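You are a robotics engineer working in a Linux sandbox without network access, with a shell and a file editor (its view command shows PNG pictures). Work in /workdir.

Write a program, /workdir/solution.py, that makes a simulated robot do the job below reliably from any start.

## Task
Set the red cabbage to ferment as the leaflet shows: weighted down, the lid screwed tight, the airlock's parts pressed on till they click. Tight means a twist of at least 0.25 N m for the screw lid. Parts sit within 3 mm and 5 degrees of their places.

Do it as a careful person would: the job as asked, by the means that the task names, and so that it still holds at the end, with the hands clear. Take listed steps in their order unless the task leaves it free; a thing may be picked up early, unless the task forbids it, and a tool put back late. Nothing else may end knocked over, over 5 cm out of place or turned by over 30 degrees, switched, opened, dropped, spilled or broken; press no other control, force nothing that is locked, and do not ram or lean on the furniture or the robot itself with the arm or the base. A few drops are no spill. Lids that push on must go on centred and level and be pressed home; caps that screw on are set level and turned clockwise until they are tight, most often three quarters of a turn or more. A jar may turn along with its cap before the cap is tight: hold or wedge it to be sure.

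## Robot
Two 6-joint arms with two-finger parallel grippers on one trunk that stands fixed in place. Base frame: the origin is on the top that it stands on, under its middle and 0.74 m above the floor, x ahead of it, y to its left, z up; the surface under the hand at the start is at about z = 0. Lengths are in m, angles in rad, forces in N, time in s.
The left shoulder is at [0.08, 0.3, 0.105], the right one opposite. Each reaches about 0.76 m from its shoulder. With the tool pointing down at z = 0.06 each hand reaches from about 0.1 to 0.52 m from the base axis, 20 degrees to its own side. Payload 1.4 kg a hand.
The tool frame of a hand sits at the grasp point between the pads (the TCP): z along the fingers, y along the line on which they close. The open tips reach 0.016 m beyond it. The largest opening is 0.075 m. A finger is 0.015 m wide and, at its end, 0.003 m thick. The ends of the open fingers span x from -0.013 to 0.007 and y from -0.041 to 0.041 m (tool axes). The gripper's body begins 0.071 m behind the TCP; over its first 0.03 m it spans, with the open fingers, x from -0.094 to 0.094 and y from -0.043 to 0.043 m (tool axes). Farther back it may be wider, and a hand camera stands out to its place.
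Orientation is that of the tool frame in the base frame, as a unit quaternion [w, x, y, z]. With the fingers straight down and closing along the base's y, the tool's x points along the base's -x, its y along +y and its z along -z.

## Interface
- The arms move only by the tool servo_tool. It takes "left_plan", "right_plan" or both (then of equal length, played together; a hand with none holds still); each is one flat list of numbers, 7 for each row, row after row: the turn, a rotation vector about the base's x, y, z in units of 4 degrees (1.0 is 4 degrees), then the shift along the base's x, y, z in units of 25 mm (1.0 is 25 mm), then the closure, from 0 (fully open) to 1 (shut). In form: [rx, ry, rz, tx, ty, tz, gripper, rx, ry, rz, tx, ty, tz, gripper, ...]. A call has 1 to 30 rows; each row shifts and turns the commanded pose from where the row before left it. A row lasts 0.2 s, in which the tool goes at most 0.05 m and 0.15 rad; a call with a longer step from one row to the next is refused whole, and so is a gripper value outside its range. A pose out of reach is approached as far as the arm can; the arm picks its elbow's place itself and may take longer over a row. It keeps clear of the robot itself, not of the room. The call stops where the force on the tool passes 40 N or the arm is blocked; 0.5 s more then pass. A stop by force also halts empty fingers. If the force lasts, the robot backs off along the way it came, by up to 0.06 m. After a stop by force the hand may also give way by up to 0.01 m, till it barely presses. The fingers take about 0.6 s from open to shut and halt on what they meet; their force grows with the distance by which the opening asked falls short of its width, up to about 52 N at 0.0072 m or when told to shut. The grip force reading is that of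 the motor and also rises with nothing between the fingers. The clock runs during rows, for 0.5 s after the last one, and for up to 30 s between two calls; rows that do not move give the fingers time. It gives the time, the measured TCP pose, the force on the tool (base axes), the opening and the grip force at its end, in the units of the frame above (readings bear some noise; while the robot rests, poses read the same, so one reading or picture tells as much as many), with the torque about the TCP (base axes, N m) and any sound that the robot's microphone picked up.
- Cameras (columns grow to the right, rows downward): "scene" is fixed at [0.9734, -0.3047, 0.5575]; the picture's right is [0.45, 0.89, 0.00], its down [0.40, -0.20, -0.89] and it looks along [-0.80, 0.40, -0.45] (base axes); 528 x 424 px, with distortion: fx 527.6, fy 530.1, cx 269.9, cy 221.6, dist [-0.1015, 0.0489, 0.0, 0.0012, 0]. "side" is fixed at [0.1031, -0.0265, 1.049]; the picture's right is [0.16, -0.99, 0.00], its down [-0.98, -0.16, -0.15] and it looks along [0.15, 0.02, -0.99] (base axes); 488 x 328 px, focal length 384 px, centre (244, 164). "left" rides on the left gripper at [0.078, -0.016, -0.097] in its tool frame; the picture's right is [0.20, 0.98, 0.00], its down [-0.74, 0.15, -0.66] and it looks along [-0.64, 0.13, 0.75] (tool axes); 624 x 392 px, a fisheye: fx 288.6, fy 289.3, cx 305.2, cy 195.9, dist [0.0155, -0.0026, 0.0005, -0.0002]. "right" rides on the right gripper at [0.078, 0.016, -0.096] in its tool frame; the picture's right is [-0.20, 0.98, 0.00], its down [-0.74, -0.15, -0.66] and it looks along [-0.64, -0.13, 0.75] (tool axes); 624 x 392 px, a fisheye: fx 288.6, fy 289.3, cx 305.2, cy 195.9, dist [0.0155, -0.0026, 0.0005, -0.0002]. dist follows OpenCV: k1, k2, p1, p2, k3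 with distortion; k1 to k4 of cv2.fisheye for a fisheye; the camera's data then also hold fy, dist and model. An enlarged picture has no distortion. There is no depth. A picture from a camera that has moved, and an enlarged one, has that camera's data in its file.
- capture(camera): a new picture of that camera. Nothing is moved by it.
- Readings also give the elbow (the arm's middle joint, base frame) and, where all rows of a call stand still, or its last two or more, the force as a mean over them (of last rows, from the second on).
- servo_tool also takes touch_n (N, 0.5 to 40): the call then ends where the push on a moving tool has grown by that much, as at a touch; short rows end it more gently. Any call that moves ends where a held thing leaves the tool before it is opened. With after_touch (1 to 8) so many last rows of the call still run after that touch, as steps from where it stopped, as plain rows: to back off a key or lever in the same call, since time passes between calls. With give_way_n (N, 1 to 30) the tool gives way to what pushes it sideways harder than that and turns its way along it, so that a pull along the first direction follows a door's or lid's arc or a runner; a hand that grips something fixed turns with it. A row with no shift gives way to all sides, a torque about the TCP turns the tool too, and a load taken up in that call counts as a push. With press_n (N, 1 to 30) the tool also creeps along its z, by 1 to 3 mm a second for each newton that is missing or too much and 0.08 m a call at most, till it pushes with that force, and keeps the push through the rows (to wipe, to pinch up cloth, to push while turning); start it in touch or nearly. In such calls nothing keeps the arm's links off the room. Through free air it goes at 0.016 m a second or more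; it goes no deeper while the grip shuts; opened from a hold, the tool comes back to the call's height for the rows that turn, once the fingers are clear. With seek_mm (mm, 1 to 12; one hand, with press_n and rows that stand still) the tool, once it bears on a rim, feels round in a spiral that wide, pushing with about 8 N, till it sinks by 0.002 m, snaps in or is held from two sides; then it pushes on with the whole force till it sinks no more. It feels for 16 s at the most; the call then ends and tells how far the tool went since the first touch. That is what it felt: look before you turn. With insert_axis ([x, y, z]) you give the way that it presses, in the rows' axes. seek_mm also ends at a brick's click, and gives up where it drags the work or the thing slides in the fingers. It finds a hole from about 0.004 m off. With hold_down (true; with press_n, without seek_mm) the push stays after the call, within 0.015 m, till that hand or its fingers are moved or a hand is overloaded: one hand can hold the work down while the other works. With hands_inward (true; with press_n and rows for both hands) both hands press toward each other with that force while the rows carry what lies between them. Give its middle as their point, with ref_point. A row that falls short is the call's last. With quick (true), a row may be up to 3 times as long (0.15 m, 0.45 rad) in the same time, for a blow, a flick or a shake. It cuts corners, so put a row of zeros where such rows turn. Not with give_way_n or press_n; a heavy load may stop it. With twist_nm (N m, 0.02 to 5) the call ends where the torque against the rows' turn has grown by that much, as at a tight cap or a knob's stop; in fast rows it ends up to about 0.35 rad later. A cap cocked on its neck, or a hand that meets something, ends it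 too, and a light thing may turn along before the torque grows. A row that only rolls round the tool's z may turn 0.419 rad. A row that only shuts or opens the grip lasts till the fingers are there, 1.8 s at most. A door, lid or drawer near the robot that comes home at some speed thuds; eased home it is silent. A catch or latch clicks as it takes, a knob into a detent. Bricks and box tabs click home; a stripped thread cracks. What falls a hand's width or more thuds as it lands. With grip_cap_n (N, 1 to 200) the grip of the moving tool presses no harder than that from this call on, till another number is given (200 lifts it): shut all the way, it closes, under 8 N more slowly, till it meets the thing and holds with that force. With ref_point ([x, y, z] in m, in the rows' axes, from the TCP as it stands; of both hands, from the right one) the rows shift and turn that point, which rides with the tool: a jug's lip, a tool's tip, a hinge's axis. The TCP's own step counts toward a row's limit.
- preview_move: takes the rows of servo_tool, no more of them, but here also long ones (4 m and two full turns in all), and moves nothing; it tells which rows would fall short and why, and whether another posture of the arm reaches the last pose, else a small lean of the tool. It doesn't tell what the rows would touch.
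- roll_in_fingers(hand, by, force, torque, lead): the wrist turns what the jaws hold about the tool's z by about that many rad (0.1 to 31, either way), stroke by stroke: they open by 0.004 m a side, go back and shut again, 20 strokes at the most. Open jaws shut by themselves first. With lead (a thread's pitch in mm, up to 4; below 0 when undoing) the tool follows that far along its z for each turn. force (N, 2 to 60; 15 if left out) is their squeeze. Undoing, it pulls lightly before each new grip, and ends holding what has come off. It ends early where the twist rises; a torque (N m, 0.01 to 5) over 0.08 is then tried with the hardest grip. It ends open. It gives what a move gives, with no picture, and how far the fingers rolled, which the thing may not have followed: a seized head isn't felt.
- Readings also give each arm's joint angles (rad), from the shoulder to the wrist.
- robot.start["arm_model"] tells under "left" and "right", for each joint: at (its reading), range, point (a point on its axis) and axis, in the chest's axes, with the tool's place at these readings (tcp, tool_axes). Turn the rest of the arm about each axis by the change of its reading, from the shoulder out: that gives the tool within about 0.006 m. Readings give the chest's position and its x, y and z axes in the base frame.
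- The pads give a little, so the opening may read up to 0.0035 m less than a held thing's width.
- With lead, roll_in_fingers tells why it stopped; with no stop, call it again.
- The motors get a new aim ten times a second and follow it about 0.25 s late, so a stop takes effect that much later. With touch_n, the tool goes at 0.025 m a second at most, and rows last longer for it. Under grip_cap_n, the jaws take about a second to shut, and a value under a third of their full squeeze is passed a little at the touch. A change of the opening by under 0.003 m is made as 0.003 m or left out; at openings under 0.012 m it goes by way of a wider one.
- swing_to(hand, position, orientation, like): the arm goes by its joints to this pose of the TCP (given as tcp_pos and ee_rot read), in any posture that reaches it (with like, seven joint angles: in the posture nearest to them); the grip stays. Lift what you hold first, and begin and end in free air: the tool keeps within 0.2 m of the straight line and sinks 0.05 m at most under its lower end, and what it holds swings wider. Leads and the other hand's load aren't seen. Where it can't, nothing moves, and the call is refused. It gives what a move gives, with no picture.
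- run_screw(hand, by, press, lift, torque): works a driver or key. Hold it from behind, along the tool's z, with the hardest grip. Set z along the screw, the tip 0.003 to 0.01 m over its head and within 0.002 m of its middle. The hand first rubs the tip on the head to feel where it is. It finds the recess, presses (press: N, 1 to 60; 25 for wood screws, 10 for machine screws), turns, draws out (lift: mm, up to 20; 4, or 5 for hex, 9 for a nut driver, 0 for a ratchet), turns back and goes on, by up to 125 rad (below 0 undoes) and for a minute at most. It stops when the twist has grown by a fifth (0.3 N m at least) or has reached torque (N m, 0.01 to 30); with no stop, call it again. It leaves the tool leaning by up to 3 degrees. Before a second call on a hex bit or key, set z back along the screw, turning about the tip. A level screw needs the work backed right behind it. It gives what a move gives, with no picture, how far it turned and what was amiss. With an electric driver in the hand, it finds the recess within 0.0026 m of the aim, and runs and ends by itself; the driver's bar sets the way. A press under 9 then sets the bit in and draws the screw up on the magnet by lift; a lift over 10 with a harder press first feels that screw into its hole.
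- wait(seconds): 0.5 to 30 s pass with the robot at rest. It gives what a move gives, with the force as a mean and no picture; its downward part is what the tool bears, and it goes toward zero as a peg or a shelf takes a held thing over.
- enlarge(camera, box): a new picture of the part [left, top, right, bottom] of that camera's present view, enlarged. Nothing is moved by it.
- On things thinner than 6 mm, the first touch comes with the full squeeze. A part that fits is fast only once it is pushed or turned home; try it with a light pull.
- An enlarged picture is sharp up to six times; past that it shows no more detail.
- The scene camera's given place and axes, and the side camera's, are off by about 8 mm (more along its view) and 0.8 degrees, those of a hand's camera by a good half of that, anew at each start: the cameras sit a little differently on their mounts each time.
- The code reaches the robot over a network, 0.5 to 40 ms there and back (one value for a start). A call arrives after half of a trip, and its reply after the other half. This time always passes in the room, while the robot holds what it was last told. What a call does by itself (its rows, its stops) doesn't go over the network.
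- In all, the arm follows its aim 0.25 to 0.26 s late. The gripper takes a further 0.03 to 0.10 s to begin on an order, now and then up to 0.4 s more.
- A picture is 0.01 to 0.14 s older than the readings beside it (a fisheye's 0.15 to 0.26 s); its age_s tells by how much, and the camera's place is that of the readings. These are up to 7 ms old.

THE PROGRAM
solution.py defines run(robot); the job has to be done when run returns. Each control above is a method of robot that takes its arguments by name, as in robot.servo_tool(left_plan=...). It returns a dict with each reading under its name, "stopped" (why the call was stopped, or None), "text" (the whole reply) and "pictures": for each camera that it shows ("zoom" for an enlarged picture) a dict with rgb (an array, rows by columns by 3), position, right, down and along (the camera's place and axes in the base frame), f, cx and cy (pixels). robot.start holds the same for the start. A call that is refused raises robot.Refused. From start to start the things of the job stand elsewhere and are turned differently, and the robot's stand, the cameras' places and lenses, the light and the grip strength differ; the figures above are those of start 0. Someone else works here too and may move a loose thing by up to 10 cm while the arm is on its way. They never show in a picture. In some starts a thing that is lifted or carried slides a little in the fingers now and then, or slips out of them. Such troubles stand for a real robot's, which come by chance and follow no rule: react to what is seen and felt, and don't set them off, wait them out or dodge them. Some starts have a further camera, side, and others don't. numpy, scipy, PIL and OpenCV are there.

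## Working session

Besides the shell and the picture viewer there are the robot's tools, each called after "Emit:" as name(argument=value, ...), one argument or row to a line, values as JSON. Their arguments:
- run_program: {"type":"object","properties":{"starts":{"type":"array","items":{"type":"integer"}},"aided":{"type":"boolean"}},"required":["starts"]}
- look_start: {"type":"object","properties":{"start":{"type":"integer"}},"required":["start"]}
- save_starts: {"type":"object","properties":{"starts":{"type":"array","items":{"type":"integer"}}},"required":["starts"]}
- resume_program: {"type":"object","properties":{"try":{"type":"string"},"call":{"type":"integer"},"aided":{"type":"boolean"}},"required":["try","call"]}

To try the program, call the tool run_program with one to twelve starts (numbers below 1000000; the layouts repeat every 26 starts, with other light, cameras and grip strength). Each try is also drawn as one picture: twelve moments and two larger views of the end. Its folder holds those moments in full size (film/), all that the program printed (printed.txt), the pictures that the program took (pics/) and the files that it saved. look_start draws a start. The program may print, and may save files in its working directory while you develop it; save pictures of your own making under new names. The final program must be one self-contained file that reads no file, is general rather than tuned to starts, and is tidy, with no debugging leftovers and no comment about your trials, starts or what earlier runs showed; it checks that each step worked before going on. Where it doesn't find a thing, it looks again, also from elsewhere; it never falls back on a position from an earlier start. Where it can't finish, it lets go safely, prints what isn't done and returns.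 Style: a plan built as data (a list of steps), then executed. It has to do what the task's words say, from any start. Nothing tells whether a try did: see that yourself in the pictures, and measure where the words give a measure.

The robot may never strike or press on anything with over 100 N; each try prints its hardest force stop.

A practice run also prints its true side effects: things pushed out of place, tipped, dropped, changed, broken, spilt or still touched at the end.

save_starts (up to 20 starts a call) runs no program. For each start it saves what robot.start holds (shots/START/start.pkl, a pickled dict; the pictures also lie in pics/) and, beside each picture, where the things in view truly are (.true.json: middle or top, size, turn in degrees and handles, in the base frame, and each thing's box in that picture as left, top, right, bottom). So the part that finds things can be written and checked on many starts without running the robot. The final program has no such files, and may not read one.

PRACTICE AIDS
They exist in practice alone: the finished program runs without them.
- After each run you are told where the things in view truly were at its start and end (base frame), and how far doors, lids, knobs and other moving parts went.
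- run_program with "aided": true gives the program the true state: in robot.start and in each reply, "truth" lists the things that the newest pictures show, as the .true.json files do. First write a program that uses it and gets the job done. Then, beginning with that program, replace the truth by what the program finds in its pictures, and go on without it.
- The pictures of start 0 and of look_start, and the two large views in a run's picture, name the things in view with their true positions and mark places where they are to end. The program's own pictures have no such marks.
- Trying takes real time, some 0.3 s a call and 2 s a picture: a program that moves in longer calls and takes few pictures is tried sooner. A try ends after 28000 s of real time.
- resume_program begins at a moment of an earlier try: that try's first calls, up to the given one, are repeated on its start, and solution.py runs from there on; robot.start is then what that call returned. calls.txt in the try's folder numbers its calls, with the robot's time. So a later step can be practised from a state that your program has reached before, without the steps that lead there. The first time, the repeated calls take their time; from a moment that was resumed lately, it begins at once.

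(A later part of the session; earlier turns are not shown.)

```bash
                  (-2, 12, -55, 14), (-28, 12, -55, 14), (-54, 12, -55, 14), (-80, 12, -58, 14)]
        half = MM * np.array(finger + [(-15, 30, -78, 20), (-45, 30, -78, 20), (-75, 30, -78, 20)])
        half[:len(finger), 1] += opening / 2
        camera = self.mount.outer([0, 0, -14 * MM])
        middle = np.array([(-0.044, 0, -0.11, 0.035), (-0.044, 0, -0.16, 0.04),
                           (*(camera + [-0.04, 0, -0.008]), 0.012), (*camera, 0.016)])
        spheres = np.vstack([half, half * [1, -1, 1, 1], middle])
        return np.c_[tool.outer(spheres[:, :3]), spheres[:, 3]]

    def play(self, poses, rest=0, **options):
        """Runs through poses (as the motors read them), a row for each."""
        rows, last = [], self.reading
        for pose in poses:
            twist = last.twist_to(pose)
            rows.append([*twist[3:] / (4 * DEG), *twist[:3] / (25 * MM), self.closure])
            last = pose
        rows += [[0] * 6 + [self.closure]] * rest
        for first in range(0, len(rows), self.ROWS_PER_CALL):
            plan = np.ravel(rows[first:first + self.ROWS_PER_CALL]).astype(float).tolist()
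            reply = self.robot.servo_tool(**{self.name + "_plan": plan}, **options)
            self.note(reply)
            if reply["stopped"] or "out of reach" in reply["text"]:
                break
        return reply

    def set_opening(self, opening, rest=1, **options):
        self.closure = float(np.clip(1 - opening / FULL_OPENING, 0, 1))
        return self.play([], rest, **options)

    def photograph(self, rays):
        """An enlarged picture of the directions given in the camera's frame."""
        lens = self.lens
        aside = np.hypot(rays[:, :1], rays[:, 1:2]) + 1e-9
        off_axis = np.arctan2(aside, rays[:, 2:])
        if lens.get("model") != "fisheye":
            off_axis = np.tan(np.minimum(off_axis, 1.3))
        pixels = [lens["cx"], lens["cy"]] + lens["f"] * off_axis * rays[:, :2] / aside
        size = np.array(lens["rgb"].shape[1::-1])
        low, high = np.clip([pixels.min(axis=0), pixels.max(axis=0)], 0, size)
        half = np.clip((high - low) / 2, 50, 175)
        middle = np.clip((low + high) / 2, half, size - half)
        box = [int(v) for v in np.r_[middle - half, middle + half]]
        picture = self.robot.enlarge(camera=self.name, box=box)["pictures"]["zoom"]
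        self.reading = camera_pose(picture) @ self.mount.inverse()
        return View(picture)


E
cat > src/d_world.py <<'E'
# ---------------------------------------------------------------- where things truly are

class Part:
    def __init__(self, name):
        self.name = name
        self.kind = KINDS[name.split()[0]]
        self.shape = Revolved(self.kind)
        self.pose = None      # in the holder's tool frame while held; None until found
        self.holder = None
        self.fitted = name == "jar"   # it belongs to the assembly


class World:
    """A Kalman filter over the arms' errors, the cameras' mounts and the parts' poses."""
    PLAY = spread(0.8 * MM, 0.8 * MM, 0.25 * DEG, 0.25 * DEG)
    LEAST_SUPPORT = 0.33

    def __init__(self, arms):
        self.arms = arms
        self.parts = {name: Part(name) for name in ["jar"] + [step.part for step in PLAN]}
        blocks = {name: np.zeros(6) for name in self.parts}
        for arm in arms:
            blocks[arm.name, "errors"] = np.ones(arm.error_modes(arm.joints).shape[1])
            blocks[arm.name, "mount"] = np.diag(spread(4.5 * MM, 5 * MM, 0.4 * DEG, 0.4 * DEG))
            blocks[arm.name, "play"] = np.diag(self.PLAY)
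        ends = np.cumsum([len(block) for block in blocks.values()])
        self.at = {key: slice(end - len(blocks[key]), end) for key, end in zip(blocks, ends)}
        self.covariance = np.diag(np.concatenate(list(blocks.values())))
        self.state = np.zeros(ends[-1])
        self.last_joints = {arm.name: arm.joints for arm in arms}

    def error(self, arm, joints):
        modelled = arm.error_modes(joints) @ self.state[self.at[arm.name, "errors"]]
        return modelled + self.memory(arm, joints) * self.state[self.at[arm.name, "play"]]

    def memory(self, arm, joints):
        """How much of the play that was last seen still holds in another posture."""
        return np.exp(-np.linalg.norm(joints - self.last_joints[arm.name]) / 0.8)

    def tool(self, arm):
        return arm.reading.moved(self.error(arm, arm.joints))

    def camera(self, arm):
        return self.tool(arm) @ arm.mount.moved(self.state[self.at[arm.name, "mount"]], np.zeros(3))

    def reading_for(self, arm, tool):
        """What the motors have to read for the tool to be truly there."""
        reading = tool
        for _ in range(2):
            reading = tool.moved(-self.error(arm, arm.solve(reading)[0]))
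        return reading

    def pose(self, part):
        return self.tool(part.holder) @ part.pose if part.holder else part.pose

    def known(self):
        return [part for part in self.parts.values() if part.pose is not None]

    def assembly(self):
        return [part for part in self.known() if part.fitted]

    def put(self, part, pose, covariance, holder=None, base=None):
        """Starts a part's estimate anew; on a base it shares that base's uncertainty."""
        part.pose, part.holder = pose, holder
        own, P = self.at[part.name], self.covariance
        P[own] = P[self.at[base.name]] if base else 0
        P[:, own] = P[:, self.at[base.name]] if base else 0
        P[own, own] += covariance

    def loosen(self, parts, covariance):
        """The parts may have moved together."""
        for a in parts:
            for b in parts:
                self.covariance[self.at[a.name], self.at[b.name]] += covariance

    def photograph(self, arm, points):
        for each in self.arms:
            kept, play = self.memory(each, each.joints), self.at[each.name, "play"]
            self.state[play] *= kept
            self.covariance[play] *= kept
            self.covariance[:, play] *= kept
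            self.covariance[play, play] += (1 - kept ** 2) * self.PLAY
            self.last_joints[each.name] = each.joints
        return arm.photograph(self.camera(arm).inner(points))

    def tool_rows(self, arm, pivot):
        rows = np.zeros((6, len(self.state)))
        lever = transfer(pivot - arm.reading.p)
        rows[:, self.at[arm.name, "errors"]] = lever @ arm.error_modes(arm.joints)
        rows[:, self.at[arm.name, "play"]] = lever
        return rows

    def screens(self, arm, but):
        """All that may hide a part from the arm's camera, in that camera's frame."""
        things = [(part.shape, self.pose(part)) for part in self.known() if part is not but]
        things += [(Fingers(each.opening), self.tool(each)) for each in self.arms]
        back = self.camera(arm).inverse()
        return [(shape, back @ pose) for shape, pose in things if back.outer(pose.p)[2] > 0]

    def compare(self, arm, view, part):
        """Fits a part in a view. Gives the match and what ties it to the filter's state."""
        pose, camera, tool = self.pose(part), self.camera(arm), self.tool(arm)
        rows = -self.tool_rows(arm, pose.p)
        rows[:, self.at[arm.name, "mount"]] = -transfer(pose.p - tool.p, tool.R)
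        rows[:, self.at[part.name]] = np.eye(6)
        if part.holder:
            rows += self.tool_rows(part.holder, pose.p)
            rows[:, self.at[part.name]] = transfer(np.zeros(3), self.tool(part.holder).R)
        rows = transfer(np.zeros(3), camera.R.T) @ rows
        seen = camera.inverse() @ pose
        bias = spread(0.2 * MM, 0.2 * MM, *[0.15 * MM / part.shape.radius + 0.1 * DEG] * 2)
        bias[:3, :3] += np.outer(seen.p, seen.p) * (0.12 * MM / part.shape.radius) ** 2
        doubt = rows @ self.covariance @ rows.T + bias
        return view.match(part.shape, seen, doubt, self.screens(arm, part)), rows, doubt

    def absorb(self, match, rows, doubt):
        link = self.covariance @ rows.T
        self.state += link @ np.linalg.solve(doubt, match.twist)
        gain = match.information @ np.linalg.inv(np.eye(6) + doubt @ match.information)
        self.covariance -= link @ ((gain + gain.T) / 2) @ link.T
        for part in self.parts.values():
            if part.pose is not None:
                part.pose = part.pose.moved(self.state[self.at[part.name]])
            self.state[self.at[part.name]] = 0

    def convincing(self, match, doubt):
        surprise = match.twist @ np.linalg.solve(doubt, match.twist)
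        return match.support > self.LEAST_SUPPORT and surprise < 25

    def observe(self, arm, view, part):
        match, rows, doubt = self.compare(arm, view, part)
        if self.convincing(match, doubt):
            self.absorb(match, rows, doubt)
            return True
        return False

    def observe_fingers(self, arm, view):
        """Learns how the camera sits on its mount from where it sees its own fingers."""
        seen = self.camera(arm).inverse() @ self.tool(arm)
        rows = np.zeros((6, len(self.state)))
        rows[:, self.at[arm.name, "mount"]] = -transfer(np.zeros(3), seen.R)
        doubt = rows @ self.covariance @ rows.T + spread(0.2 * MM, 0.3 * MM, 0.2 * DEG, 0.2 * DEG)
        match = view.match(Fingers(arm.opening), seen, doubt)
        if match.support > 0.55:
            self.absorb(match, rows, doubt)
            return True
        return False

    def candidates(self, arm, view, part, posture):
        """Places in the view where the part may rest in this posture, the likeliest first."""
        tile, pitch = 40 * MM, 2.5 * MM
        back, shape = self.camera(arm).inverse(), part.shape
        fingers = [(Fingers(arm.opening), back @ self.tool(arm))]
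        ticks = np.arange(-tile / 2, tile / 2, pitch)
        shifts = np.array([(x, y, 0) for x in ticks for y in ticks])
        inside = interior(shape)
        found = []
        for x in np.arange(0.06, 0.62, tile):
            for y in np.arange(-0.44, 0.45, tile):
                pose = posture + [x, y, 0]
                seen = back @ pose
                if not view.shows(seen.outer(shape.height / 2 * UP)):
                    continue
                moves = (shifts @ back.R.T)[:, None]
                fit = self.is_free(part, pose.outer(shape.height / 2 * UP) + shifts)
                if part.kind.hue:
                    fit &= view.has_hue(seen.outer(inside) + moves, part.kind.hue).mean(axis=1) > 0.4
                if not fit.any():
                    continue
                points, normals = view.outline(shape, seen, fingers)
                if len(points) >= view.FEWEST_POINTS:
                    scores = view.rough_support(view.project(points + moves[fit]), normals, 2)
                    found.append((scores.max(), pose + shifts[fit][scores.argmax()]))
        return sorted(found, key=lambda item: -item[0])

    def is_free(self, part, places):
        free = np.ones(len(places), bool)
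        for other in self.known():
            if other is not part and not other.holder:
                gap = np.linalg.norm((places - other.pose.p)[:, :2], axis=1)
                free &= gap > 0.8 * max(other.shape.radius, part.shape.radius)
        return free

    def discover(self, arm, view, part):
        """Looks for a part all over a view."""
        posture = Pose((BOARD_TOP + part.kind.rest * MM) * UP)
        doubt_at_rest = spread(3 * MM, 0.4 * MM)
        trials = []
        for _, pose in self.candidates(arm, view, part, posture)[:3]:
            self.put(part, pose, doubt_at_rest)
            trials.append((self.compare(arm, view, part)[0].support, pose))
        support, pose = max(trials, key=lambda trial: trial[0], default=(0, None))
        if support > 0.45:
            self.put(part, pose, spread(20 * MM, 0.4 * MM))
            if self.observe(arm, view, part):
                return True
        part.pose = None
        return False


def interior(shape):
    """Points that lie well inside a shape's solid."""
    ring = (shape.solid[:, 0].min() + shape.solid[:, 0].max()) / 2
    return np.array([(ring * np.cos(a), ring * np.sin(a), share * shape.solid[:, 1].max())
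                     for a in np.arange(8) * np.pi / 4 for share in (0.7, 0.9)])


def surround(pose, radius, low, high):
    """Points around a stretch of a pose's z axis."""
    return pose.outer([(radius * np.cos(a), radius * np.sin(a), z)
                       for a in np.arange(12) * np.pi / 6 for z in (low, high)])


E
cat > dev/t1.py <<'E'
import sys,pickle,time; sys.path[:0]=['/workdir','/workdir/dev']
exec(''.join(open(f'/workdir/src/{n}.py').read() for n in ('a_head','b_vision','c_arm','d_world')))
np.set_printoptions(precision=1,suppress=True,linewidth=200)
from vis0 import NAMES
class Rb: pass
for run in ('007_start13','007_start5'):
    S,L=pickle.load(open(f'runs/{run}/log.pkl','rb')); rb=Rb(); rb.start=S
    A={h:Arm(rb,h) for h in ('left','right')}; W=World(list(A.values()))
    T=[(NAMES[t['name']],np.array([*t['centre'][:2],t['foot_top_z'][0]])) for t in S['truth'] if t['name'] in NAMES]
    oc=W.compare; log=[]
    def cmp(a,v,p): r=oc(a,v,p); log.append('%s %.2f'%(p.name,r[0].support)); return r
    W.compare=cmp
    for i in (3,1,4,37,35,38,6,7,22,23,60,61):
        l=L[i];a=A[l['hand']];a.joints=l['q'];a.opening=l['width']; t=time.time()
        rb.enlarge=lambda **k:{'pictures':{'zoom':l}}
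        v=W.photograph(a,np.zeros((1,3))); f=W.observe_fingers(a,v); log.clear()
        for p in sorted(W.parts.values(),key=lambda p:(p.pose is None,not p.kind.hue,p.name=='jar')):
            if p.pose is None: W.discover(a,v,p)
            else: W.observe(a,v,p)
        print(i,f,'%.1fs'%(time.time()-t),' '.join(x for x in log if '0.00' not in x))
        if i in (38,61): print('  ',[(p.name,min(((p.pose.p-x)*1e3 for n,x in T if p.name.startswith(n)),key=np.linalg.norm).round(1).tolist()) for p in W.known()])
E
export OMP_NUM_THREADS=1 OPENBLAS_NUM_THREADS=1; python3 dev/t1.py
```

```text
3 True 3.5s gasket 0.91 gasket 0.91 gasket 0.91 ring 0.81 ring 0.81 bung 0.52 bung 0.64 bung 0.72 bung 0.69 float 0.67 float 0.67 float 0.60 float 0.65 cap 0.87 cap 0.87 cap 0.61 cap 0.87 jar 0.69 jar 0.67 jar 0.55 jar 0.68 plate 0.80 plate 0.80 weight 1 0.79 weight 1 0.75 weight 1 0.79 weight 2 0.75 weight 2 0.72 weight 2 0.75 lid 0.54 lid 0.65 cup 0.71 cup 0.67
1 True 0.7s gasket 0.94 ring 0.81 bung 0.67 jar 0.74 plate 0.80 weight 1 0.73 weight 2 0.69 lid 0.52 lid 0.51
4 True 0.3s gasket 0.87 ring 0.88 bung 0.69 cap 0.87 jar 0.70 plate 0.74 weight 1 0.80 weight 2 0.72 lid 0.26 cup 0.51
37 True 0.4s gasket 0.80 bung 0.64 float 0.30 cap 0.79 jar 0.77 lid 0.17 cup 0.11
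35 True 0.2s cap 0.85 jar 0.85 cup 0.15
38 True 0.3s gasket 0.74 bung 0.68 float 0.25 cap 0.71 jar 0.77 weight 1 0.79 lid 0.20 cup 0.18
   [('jar', [8.9, -3.9, -0.4]), ('plate', [8.7, -3.0, -0.1]), ('weight 1', [9.2, -2.6, -0.2]), ('weight 2', [9.2, -2.3, -0.0]), ('gasket', [8.1, -2.5, 0.3]), ('lid', [199.4, 313.6, -0.0]), ('ring', [7.9, -2.6, 0.3]), ('bung', [327.7, 168.0, 0.7]), ('cup', [114.4, -155.4, -0.0]), ('float', [-1.7, 205.2, -0.0]), ('cap', [7.2, -5.8, -0.6])]
6 True 0.3s jar 0.59 plate 0.85 weight 1 0.72 weight 2 0.74 lid 0.04
7 True 0.2s plate 0.88 weight 2 0.74
22 True 0.3s bung 0.69 cap 0.84 jar 0.68 plate 0.76 lid 0.16 cup 0.42
23 True 0.2s bung 0.42 jar 0.63 lid 0.08
60 True 0.4s gasket 0.91 ring 0.89 bung 0.55 float 0.12 jar 0.70 plate 0.89 weight 1 0.71 weight 2 0.59 lid 0.22
61 True 0.3s gasket 0.87 jar 0.59 plate 0.86 weight 1 0.78 weight 2 0.56 lid 0.21
   [('jar', [8.7, -1.8, -0.0]), ('plate', [9.2, -1.7, -0.2]), ('weight 1', [10.3, -1.1, -0.3]), ('weight 2', [10.4, -1.1, -0.4]), ('gasket', [8.7, -0.9, 0.4]), ('lid', [198.6, 314.9, -0.0]), ('ring', [8.9, -0.8, 0.3]), ('bung', [326.7, 170.7, 0.7]), ('cup', [113.2, -153.7, -0.1]), ('float', [-1.8, 207.1, -0.0]), ('cap', [6.6, -2.6, -0.4])]
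3 True 3.5s gasket 0.92 gasket 0.92 gasket 0.35 gasket 0.92 ring 0.81 ring 0.82 bung 0.52 bung 0.54 bung 0.69 bung 0.65 float 0.75 float 0.33 float 0.46 float 0.78 cap 0.90 cap 0.89 cap 0.74 cap 0.90 jar 0.69 jar 0.68 jar 0.64 jar 0.70 plate 0.81 plate 0.81 plate 0.81 weight 1 0.76 weight 1 0.83 weight 1 0.83 weight 2 0.76 weight 2 0.76 lid 0.82 lid 0.82 cup 0.77 cup 0.52 cup 0.82
1 True 0.3s gasket 0.94 ring 0.86 jar 0.73 plate 0.83 weight 1 0.83 weight 2 0.73
4 True 0.3s gasket 0.88 ring 0.78 cap 0.86 jar 0.68 plate 0.73 weight 1 0.85 weight 2 0.78 lid 0.84
37 True 0.3s gasket 0.74 cap 0.85 jar 0.77 weight 1 0.76 lid 0.63
35 True 0.2s cap 0.84 jar 0.74 lid 0.69
38 True 0.3s gasket 0.76 cap 0.79 jar 0.76 weight 1 0.79 lid 0.69 cup 0.29
   [('jar', [-3.2, -4.6, 0.4]), ('plate', [-1.3, -5.1, -0.1]), ('weight 1', [-1.5, -3.8, -0.2]), ('weight 2', [-1.4, -4.9, 0.0]), ('gasket', [-2.2, -2.8, 0.2]), ('lid', [-3.9, -6.5, -0.3]), ('ring', [-1.7, -2.6, 0.0]), ('bung', [136.9, 228.6, -0.0]), ('cup', [171.9, 233.2, -0.0]), ('float', [19.5, 262.9, -0.0]), ('cap', [-4.5, -4.9, 0.1])]
6 True 0.3s gasket 0.83 jar 0.61 plate 0.87 weight 1 0.77 weight 2 0.82
7 True 0.2s plate 0.83 weight 2 0.90
22 True 0.3s cap 0.88 jar 0.65 plate 0.79 lid 0.80 cup 0.10
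23 True 0.3s jar 0.65 plate 0.83 lid 0.70 cup 0.08
60 True 0.3s gasket 0.93 ring 0.92 jar 0.70 plate 0.78 weight 1 0.69 weight 2 0.66 cup 0.17
61 True 0.4s gasket 0.88 jar 0.67 plate 0.86 weight 1 0.76 weight 2 0.59 cup 0.12
   [('jar', [-4.0, -3.2, 0.4]), ('plate', [-1.9, -4.2, 0.1]), ('weight 1', [-1.1, -2.9, -0.1]), ('weight 2', [-1.0, -4.3, 0.0]), ('gasket', [-2.0, -1.7, 0.0]), ('lid', [-5.5, -4.5, -0.5]), ('ring', [-1.2, -1.4, 0.0]), ('bung', [136.2, 229.7, -0.0]), ('cup', [170.7, 234.5, -0.0]), ('float', [18.6, 264.4, -0.0]), ('cap', [-6.1, -2.6, 0.1])]
```

```bash
cd /workdir && ls -la . src dev runs && cat src/a_head.py
```

```text
.:
total 60
drwxr-xr-x  8 agent agent 4096 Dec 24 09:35 .
drwxr-xr-x 22 root  root  4096 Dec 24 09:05 ..
-rw-r--r--  1 agent agent  692 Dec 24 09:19 an1.py
-rw-r--r--  1 agent agent  980 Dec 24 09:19 an2.py
drwxr-xr-x  2 agent agent 4096 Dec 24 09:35 dev
-rw-r--r--  1 agent agent 1146 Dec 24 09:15 kin.py
-rw-r--r--  1 agent agent  628 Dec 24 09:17 mont.py
drwxr-xr-x  2 agent agent 4096 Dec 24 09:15 pics
drwxr-xr-x 11 agent agent 4096 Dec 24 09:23 runs
drwxr-xr-x 42 agent agent 4096 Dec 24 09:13 shots
-rw-r--r--  1 agent agent 6862 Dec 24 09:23 solution.py
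drwxr-xr-x  2 agent agent 4096 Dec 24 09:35 src
drwxr-xr-x  3 agent agent 4096 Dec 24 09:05 start0
-rw-r--r--  1 agent agent  331 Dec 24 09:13 tr.py

dev:
total 164812
drwxr-xr-x 2 agent agent      4096 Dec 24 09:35 .
drwxr-xr-x 8 agent agent      4096 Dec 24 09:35 ..
-rw-r--r-- 1 agent agent 168684113 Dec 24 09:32 bundle.pkl
-rw-r--r-- 1 agent agent     10402 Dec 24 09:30 fits.pkl
-rw-r--r-- 1 agent agent      4507 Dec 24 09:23 lib0.py
-rw-r--r-- 1 agent agent      2355 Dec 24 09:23 m1.py
-rw-r--r-- 1 agent agent      1402 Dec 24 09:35 t1.py
-rw-r--r-- 1 agent agent       760 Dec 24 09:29 v1.py
-rw-r--r-- 1 agent agent       887 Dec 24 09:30 v2.py
-rw-r--r-- 1 agent agent      3480 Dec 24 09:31 v3.py
-rw-r--r-- 1 agent agent       851 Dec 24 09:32 v4.py
-rw-r--r-- 1 agent agent      1368 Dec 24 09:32 v5.py
-rw-r--r-- 1 agent agent       596 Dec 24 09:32 v6.py
-rw-r--r-- 1 agent agent      3650 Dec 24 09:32 v7.py
-rw-r--r-- 1 agent agent      1866 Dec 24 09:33 v8.py
-rw-r--r-- 1 agent agent     10353 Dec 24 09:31 vis0.py

runs:
total 44
drwxr-xr-x 11 agent agent 4096 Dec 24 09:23 .
drwxr-xr-x  8 agent agent 4096 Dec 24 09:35 ..
drwxr-xr-x  4 agent agent 4096 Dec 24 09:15 003_start1
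drwxr-xr-x  4 agent agent 4096 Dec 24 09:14 003_start5
drwxr-xr-x  4 agent agent 4096 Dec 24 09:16 004_start8
drwxr-xr-x  4 agent agent 4096 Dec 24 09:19 005_start2
drwxr-xr-x  4 agent agent 4096 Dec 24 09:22 006_start0
drwxr-xr-x  4 agent agent 4096 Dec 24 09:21 006_start19
drwxr-xr-x  4 agent agent 4096 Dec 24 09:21 006_start5
drwxr-xr-x  4 agent agent 4096 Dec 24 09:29 007_start13
drwxr-xr-x  4 agent agent 4096 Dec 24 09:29 007_start5

src:
total 52
drwxr-xr-x 2 agent agent  4096 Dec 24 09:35 .
drwxr-xr-x 8 agent agent  4096 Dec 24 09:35 ..
-rw-r--r-- 1 agent agent  6651 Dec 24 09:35 a_head.py
-rw-r--r-- 1 agent agent 12598 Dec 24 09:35 b_vision.py
-rw-r--r-- 1 agent agent  6713 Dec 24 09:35 c_arm.py
-rw-r--r-- 1 agent agent  9990 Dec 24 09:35 d_world.py
"""Assembles the fermenting jar in the leaflet's order.

Every part is a solid of revolution, so it is found by fitting its outline to the edges in a hand
camera's picture. The same fits feed one Kalman filter that also learns how far the arms and their
cameras lie from where they are read. One hand works while the other one watches from the side.
"""
from dataclasses import dataclass

import cv2
import numpy as np
from scipy.spatial import ConvexHull
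from scipy.spatial.transform import Rotation

MM = 0.001
DEG = np.pi / 180
UP = np.array([0.0, 0.0, 1.0])
BOARD_TOP = 12 * MM
BLOCK_TOP = 40 * MM
FULL_OPENING = 75 * MM


# ---------------------------------------------------------------- the parts and the plan

@dataclass(frozen=True)
class Kind:
    """A part's shape as (radius, height) polylines, and how it is held. Lengths are in mm."""
    solid: tuple
    clear: tuple = ()        # polylines that hide nothing: glass and printed lines
    hue: tuple = ()          # range of its hue in degrees, if it has a strong colour
    rest: float = 0          # height of its foot over the board while it waits
    grip_width: float = 0
    grip_height: float = 0   # of the fingers' lowest corner over its foot
    grip_side: float = 0     # of the grasp from its axis
    grip_force: float = 20


KINDS = {
    "jar": Kind(
        solid=((0, 0), (52, 0), (52, 12), (46.1, 12), (46.1, 113.2), (0, 113.2)),
        clear=(((49, 12), (49, 160), (46, 160)),), hue=(285, 350)),
    "plate": Kind(
        solid=((0, 0), (43, 0), (44.5, 1.4), (44.5, 4.6), (4.9, 4.6), (4.9, 39.7), (3, 42.7),
               (0, 42.7)),
        grip_width=10, grip_height=22, grip_force=30),
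    "weight": Kind(
        solid=((5.9, 2), (7.9, 0), (24.4, 0), (26, 1.6), (26, 12.6), (24, 14.6), (7.9, 14.6),
               (5.9, 12.6), (5.9, 2)),
        grip_width=52, grip_height=3, grip_force=30),
    "gasket": Kind(
        solid=((40.4, 0), (43.3, 0), (45.5, 3), (45.5, 7.3), (49.5, 7.3), (49.5, 9.6), (40.4, 9.6),
               (40.4, 0)),
        hue=(185, 230), grip_width=9, grip_height=2.5, grip_side=45, grip_force=15),
    "lid": Kind(
        solid=((0, 0), (54.8, 0), (54.8, 18.6), (54.1, 19.7), (17.6, 19.7), (17.6, 43.3),
               (16.9, 43.8), (10.5, 43.8), (8.9, 42.2), (8.9, 20)),
        grip_width=35, grip_height=24, grip_force=45),
    "ring": Kind(
        solid=((19.9, 1.1), (21, 0), (27.9, 0), (27.9, 9.5), (19.9, 9.5), (19.9, 1.1)),
        hue=(75, 165), grip_width=56, grip_height=2, grip_force=15),
    "bung": Kind(
        solid=((0, 0), (7.3, 0), (8.7, 1.5), (8.7, 14), (13, 14), (13, 24.9), (12, 26), (6.5, 26),
               (4.5, 23.9), (4.5, 14)),
        hue=(2, 22), rest=14, grip_width=26, grip_height=16, grip_force=30),
    "cup": Kind(
        solid=((0, 0), (3, 0), (4.4, 2), (4.4, 21), (5.5, 24.2), (5.5, 63.3), (4, 65.1), (0, 65.1)),
        clear=(((17, 21.2), (17, 24.2), (17, 45), (17, 46.1), (17, 72.2), (16.1, 73), (14.7, 72.6),
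                (14.7, 24.2)),),
        rest=7, grip_width=34, grip_height=40, grip_force=25),
    "float": Kind(
        solid=((0, 0), (10.5, 0), (10.5, 29.7), (0, 31)),
        hue=(38, 65), grip_width=21, grip_height=19, grip_force=12),
    "cap": Kind(
        solid=((0, 0), (20.5, 0), (20.5, 10.8), (19.5, 11.8), (0, 11.8)),
        hue=(-15, 12), grip_width=41, grip_height=2, grip_force=20),
}


@dataclass(frozen=True)
class Step:
    """One picture of the leaflet. Heights are those of the part's foot over the base's, in mm."""
    part: str
    base: str
    action: str
    mouth: float   # where the part first meets the base
    seat: float    # where it is home
    fall: float = 0   # how far it slides on by itself where the fingers cannot follow


PLAN = [
    Step("plate", "jar", "lay", mouth=160, seat=113.2),
    Step("weight 1", "plate", "lay", mouth=42.7, seat=4.6, fall=6),
    Step("weight 2", "plate", "lay", mouth=42.7, seat=19.4),
    Step("gasket", "jar", "lay", mouth=160, seat=152.7, fall=2),
    Step("lid", "jar", "screw", mouth=162.3, seat=146),
    Step("ring", "lid", "lay", mouth=43.8, seat=19.7),
    Step("bung", "lid", "press", mouth=43.8, seat=29.8),
    Step("cup", "bung", "press", mouth=26, seat=5),
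    Step("float", "cup", "lay", mouth=73, seat=37, fall=19),
    Step("cap", "cup", "press", mouth=73, seat=64),
]


class Setback(Exception):
    """Something did not work; the step may be tried again."""


# ---------------------------------------------------------------- geometry

def rot(vector):
    return cv2.Rodrigues(np.asarray(vector, float))[0]


def rotvec(matrix):
    return Rotation.from_matrix(matrix).as_rotvec()


def unit(v):
    return v / (np.linalg.norm(v, axis=-1, keepdims=True) + 1e-12)


def angle_between(a, b):
    return float(np.arccos(np.clip(a @ b, -1, 1)))


def turn_onto(a, b):
    """The smallest rotation that takes the direction a to the direction b."""
    return rot(unit(np.cross(a, b)) * angle_between(a, b))


def attitude(heading, tilt):
    """Tool axes with the fingers raised from straight down by tilt, toward heading."""
    return rot([0, 0, heading]) @ rot([0, -tilt, 0]) @ np.diag([-1.0, 1.0, -1.0])


def spread(across, up, tilt=0.0, spin=0.0):
    """Covariance of a twist (shift, turn) from standard deviations."""
    return np.diag([across, across, up, tilt, tilt, spin]) ** 2


def transfer(lever, axes=np.eye(3)):
    """Takes a twist given in these axes to the base's axes and to a pivot that lies lever away."""
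    matrix = np.kron(np.eye(2), axes)
    matrix[:3, 3:] = np.cross(axes.T, lever).T
    return matrix


class Pose:
    def __init__(self, p=(0, 0, 0), R=np.eye(3)):
        self.p, self.R = np.array(p, float), R

    def __matmul__(self, other):
        return Pose(self.p + self.R @ other.p, self.R @ other.R)

    def __add__(self, shift):
        return Pose(self.p + shift, self.R)

    @property
    def axis(self):
        return self.R[:, 2]

    def inverse(self):
        return Pose(-self.p @ self.R, self.R.T)

    def outer(self, points):
        return self.p + np.asarray(points) @ self.R.T

    def inner(self, points):
        return (points - self.p) @ self.R

    def moved(self, twist, pivot=None):
        pivot = self.p if pivot is None else pivot
        turn = rot(twist[3:])
        return Pose(pivot + twist[:3] + turn @ (self.p - pivot), turn @ self.R)

    def twist_to(self, other):
        return np.r_[other.p - self.p, rotvec(other.R @ self.R.T)]


def camera_pose(picture):
    axes = np.c_[picture["right"], picture["down"], picture["along"]]
    return Pose(picture["position"], Rotation.from_matrix(axes).as_matrix())
```

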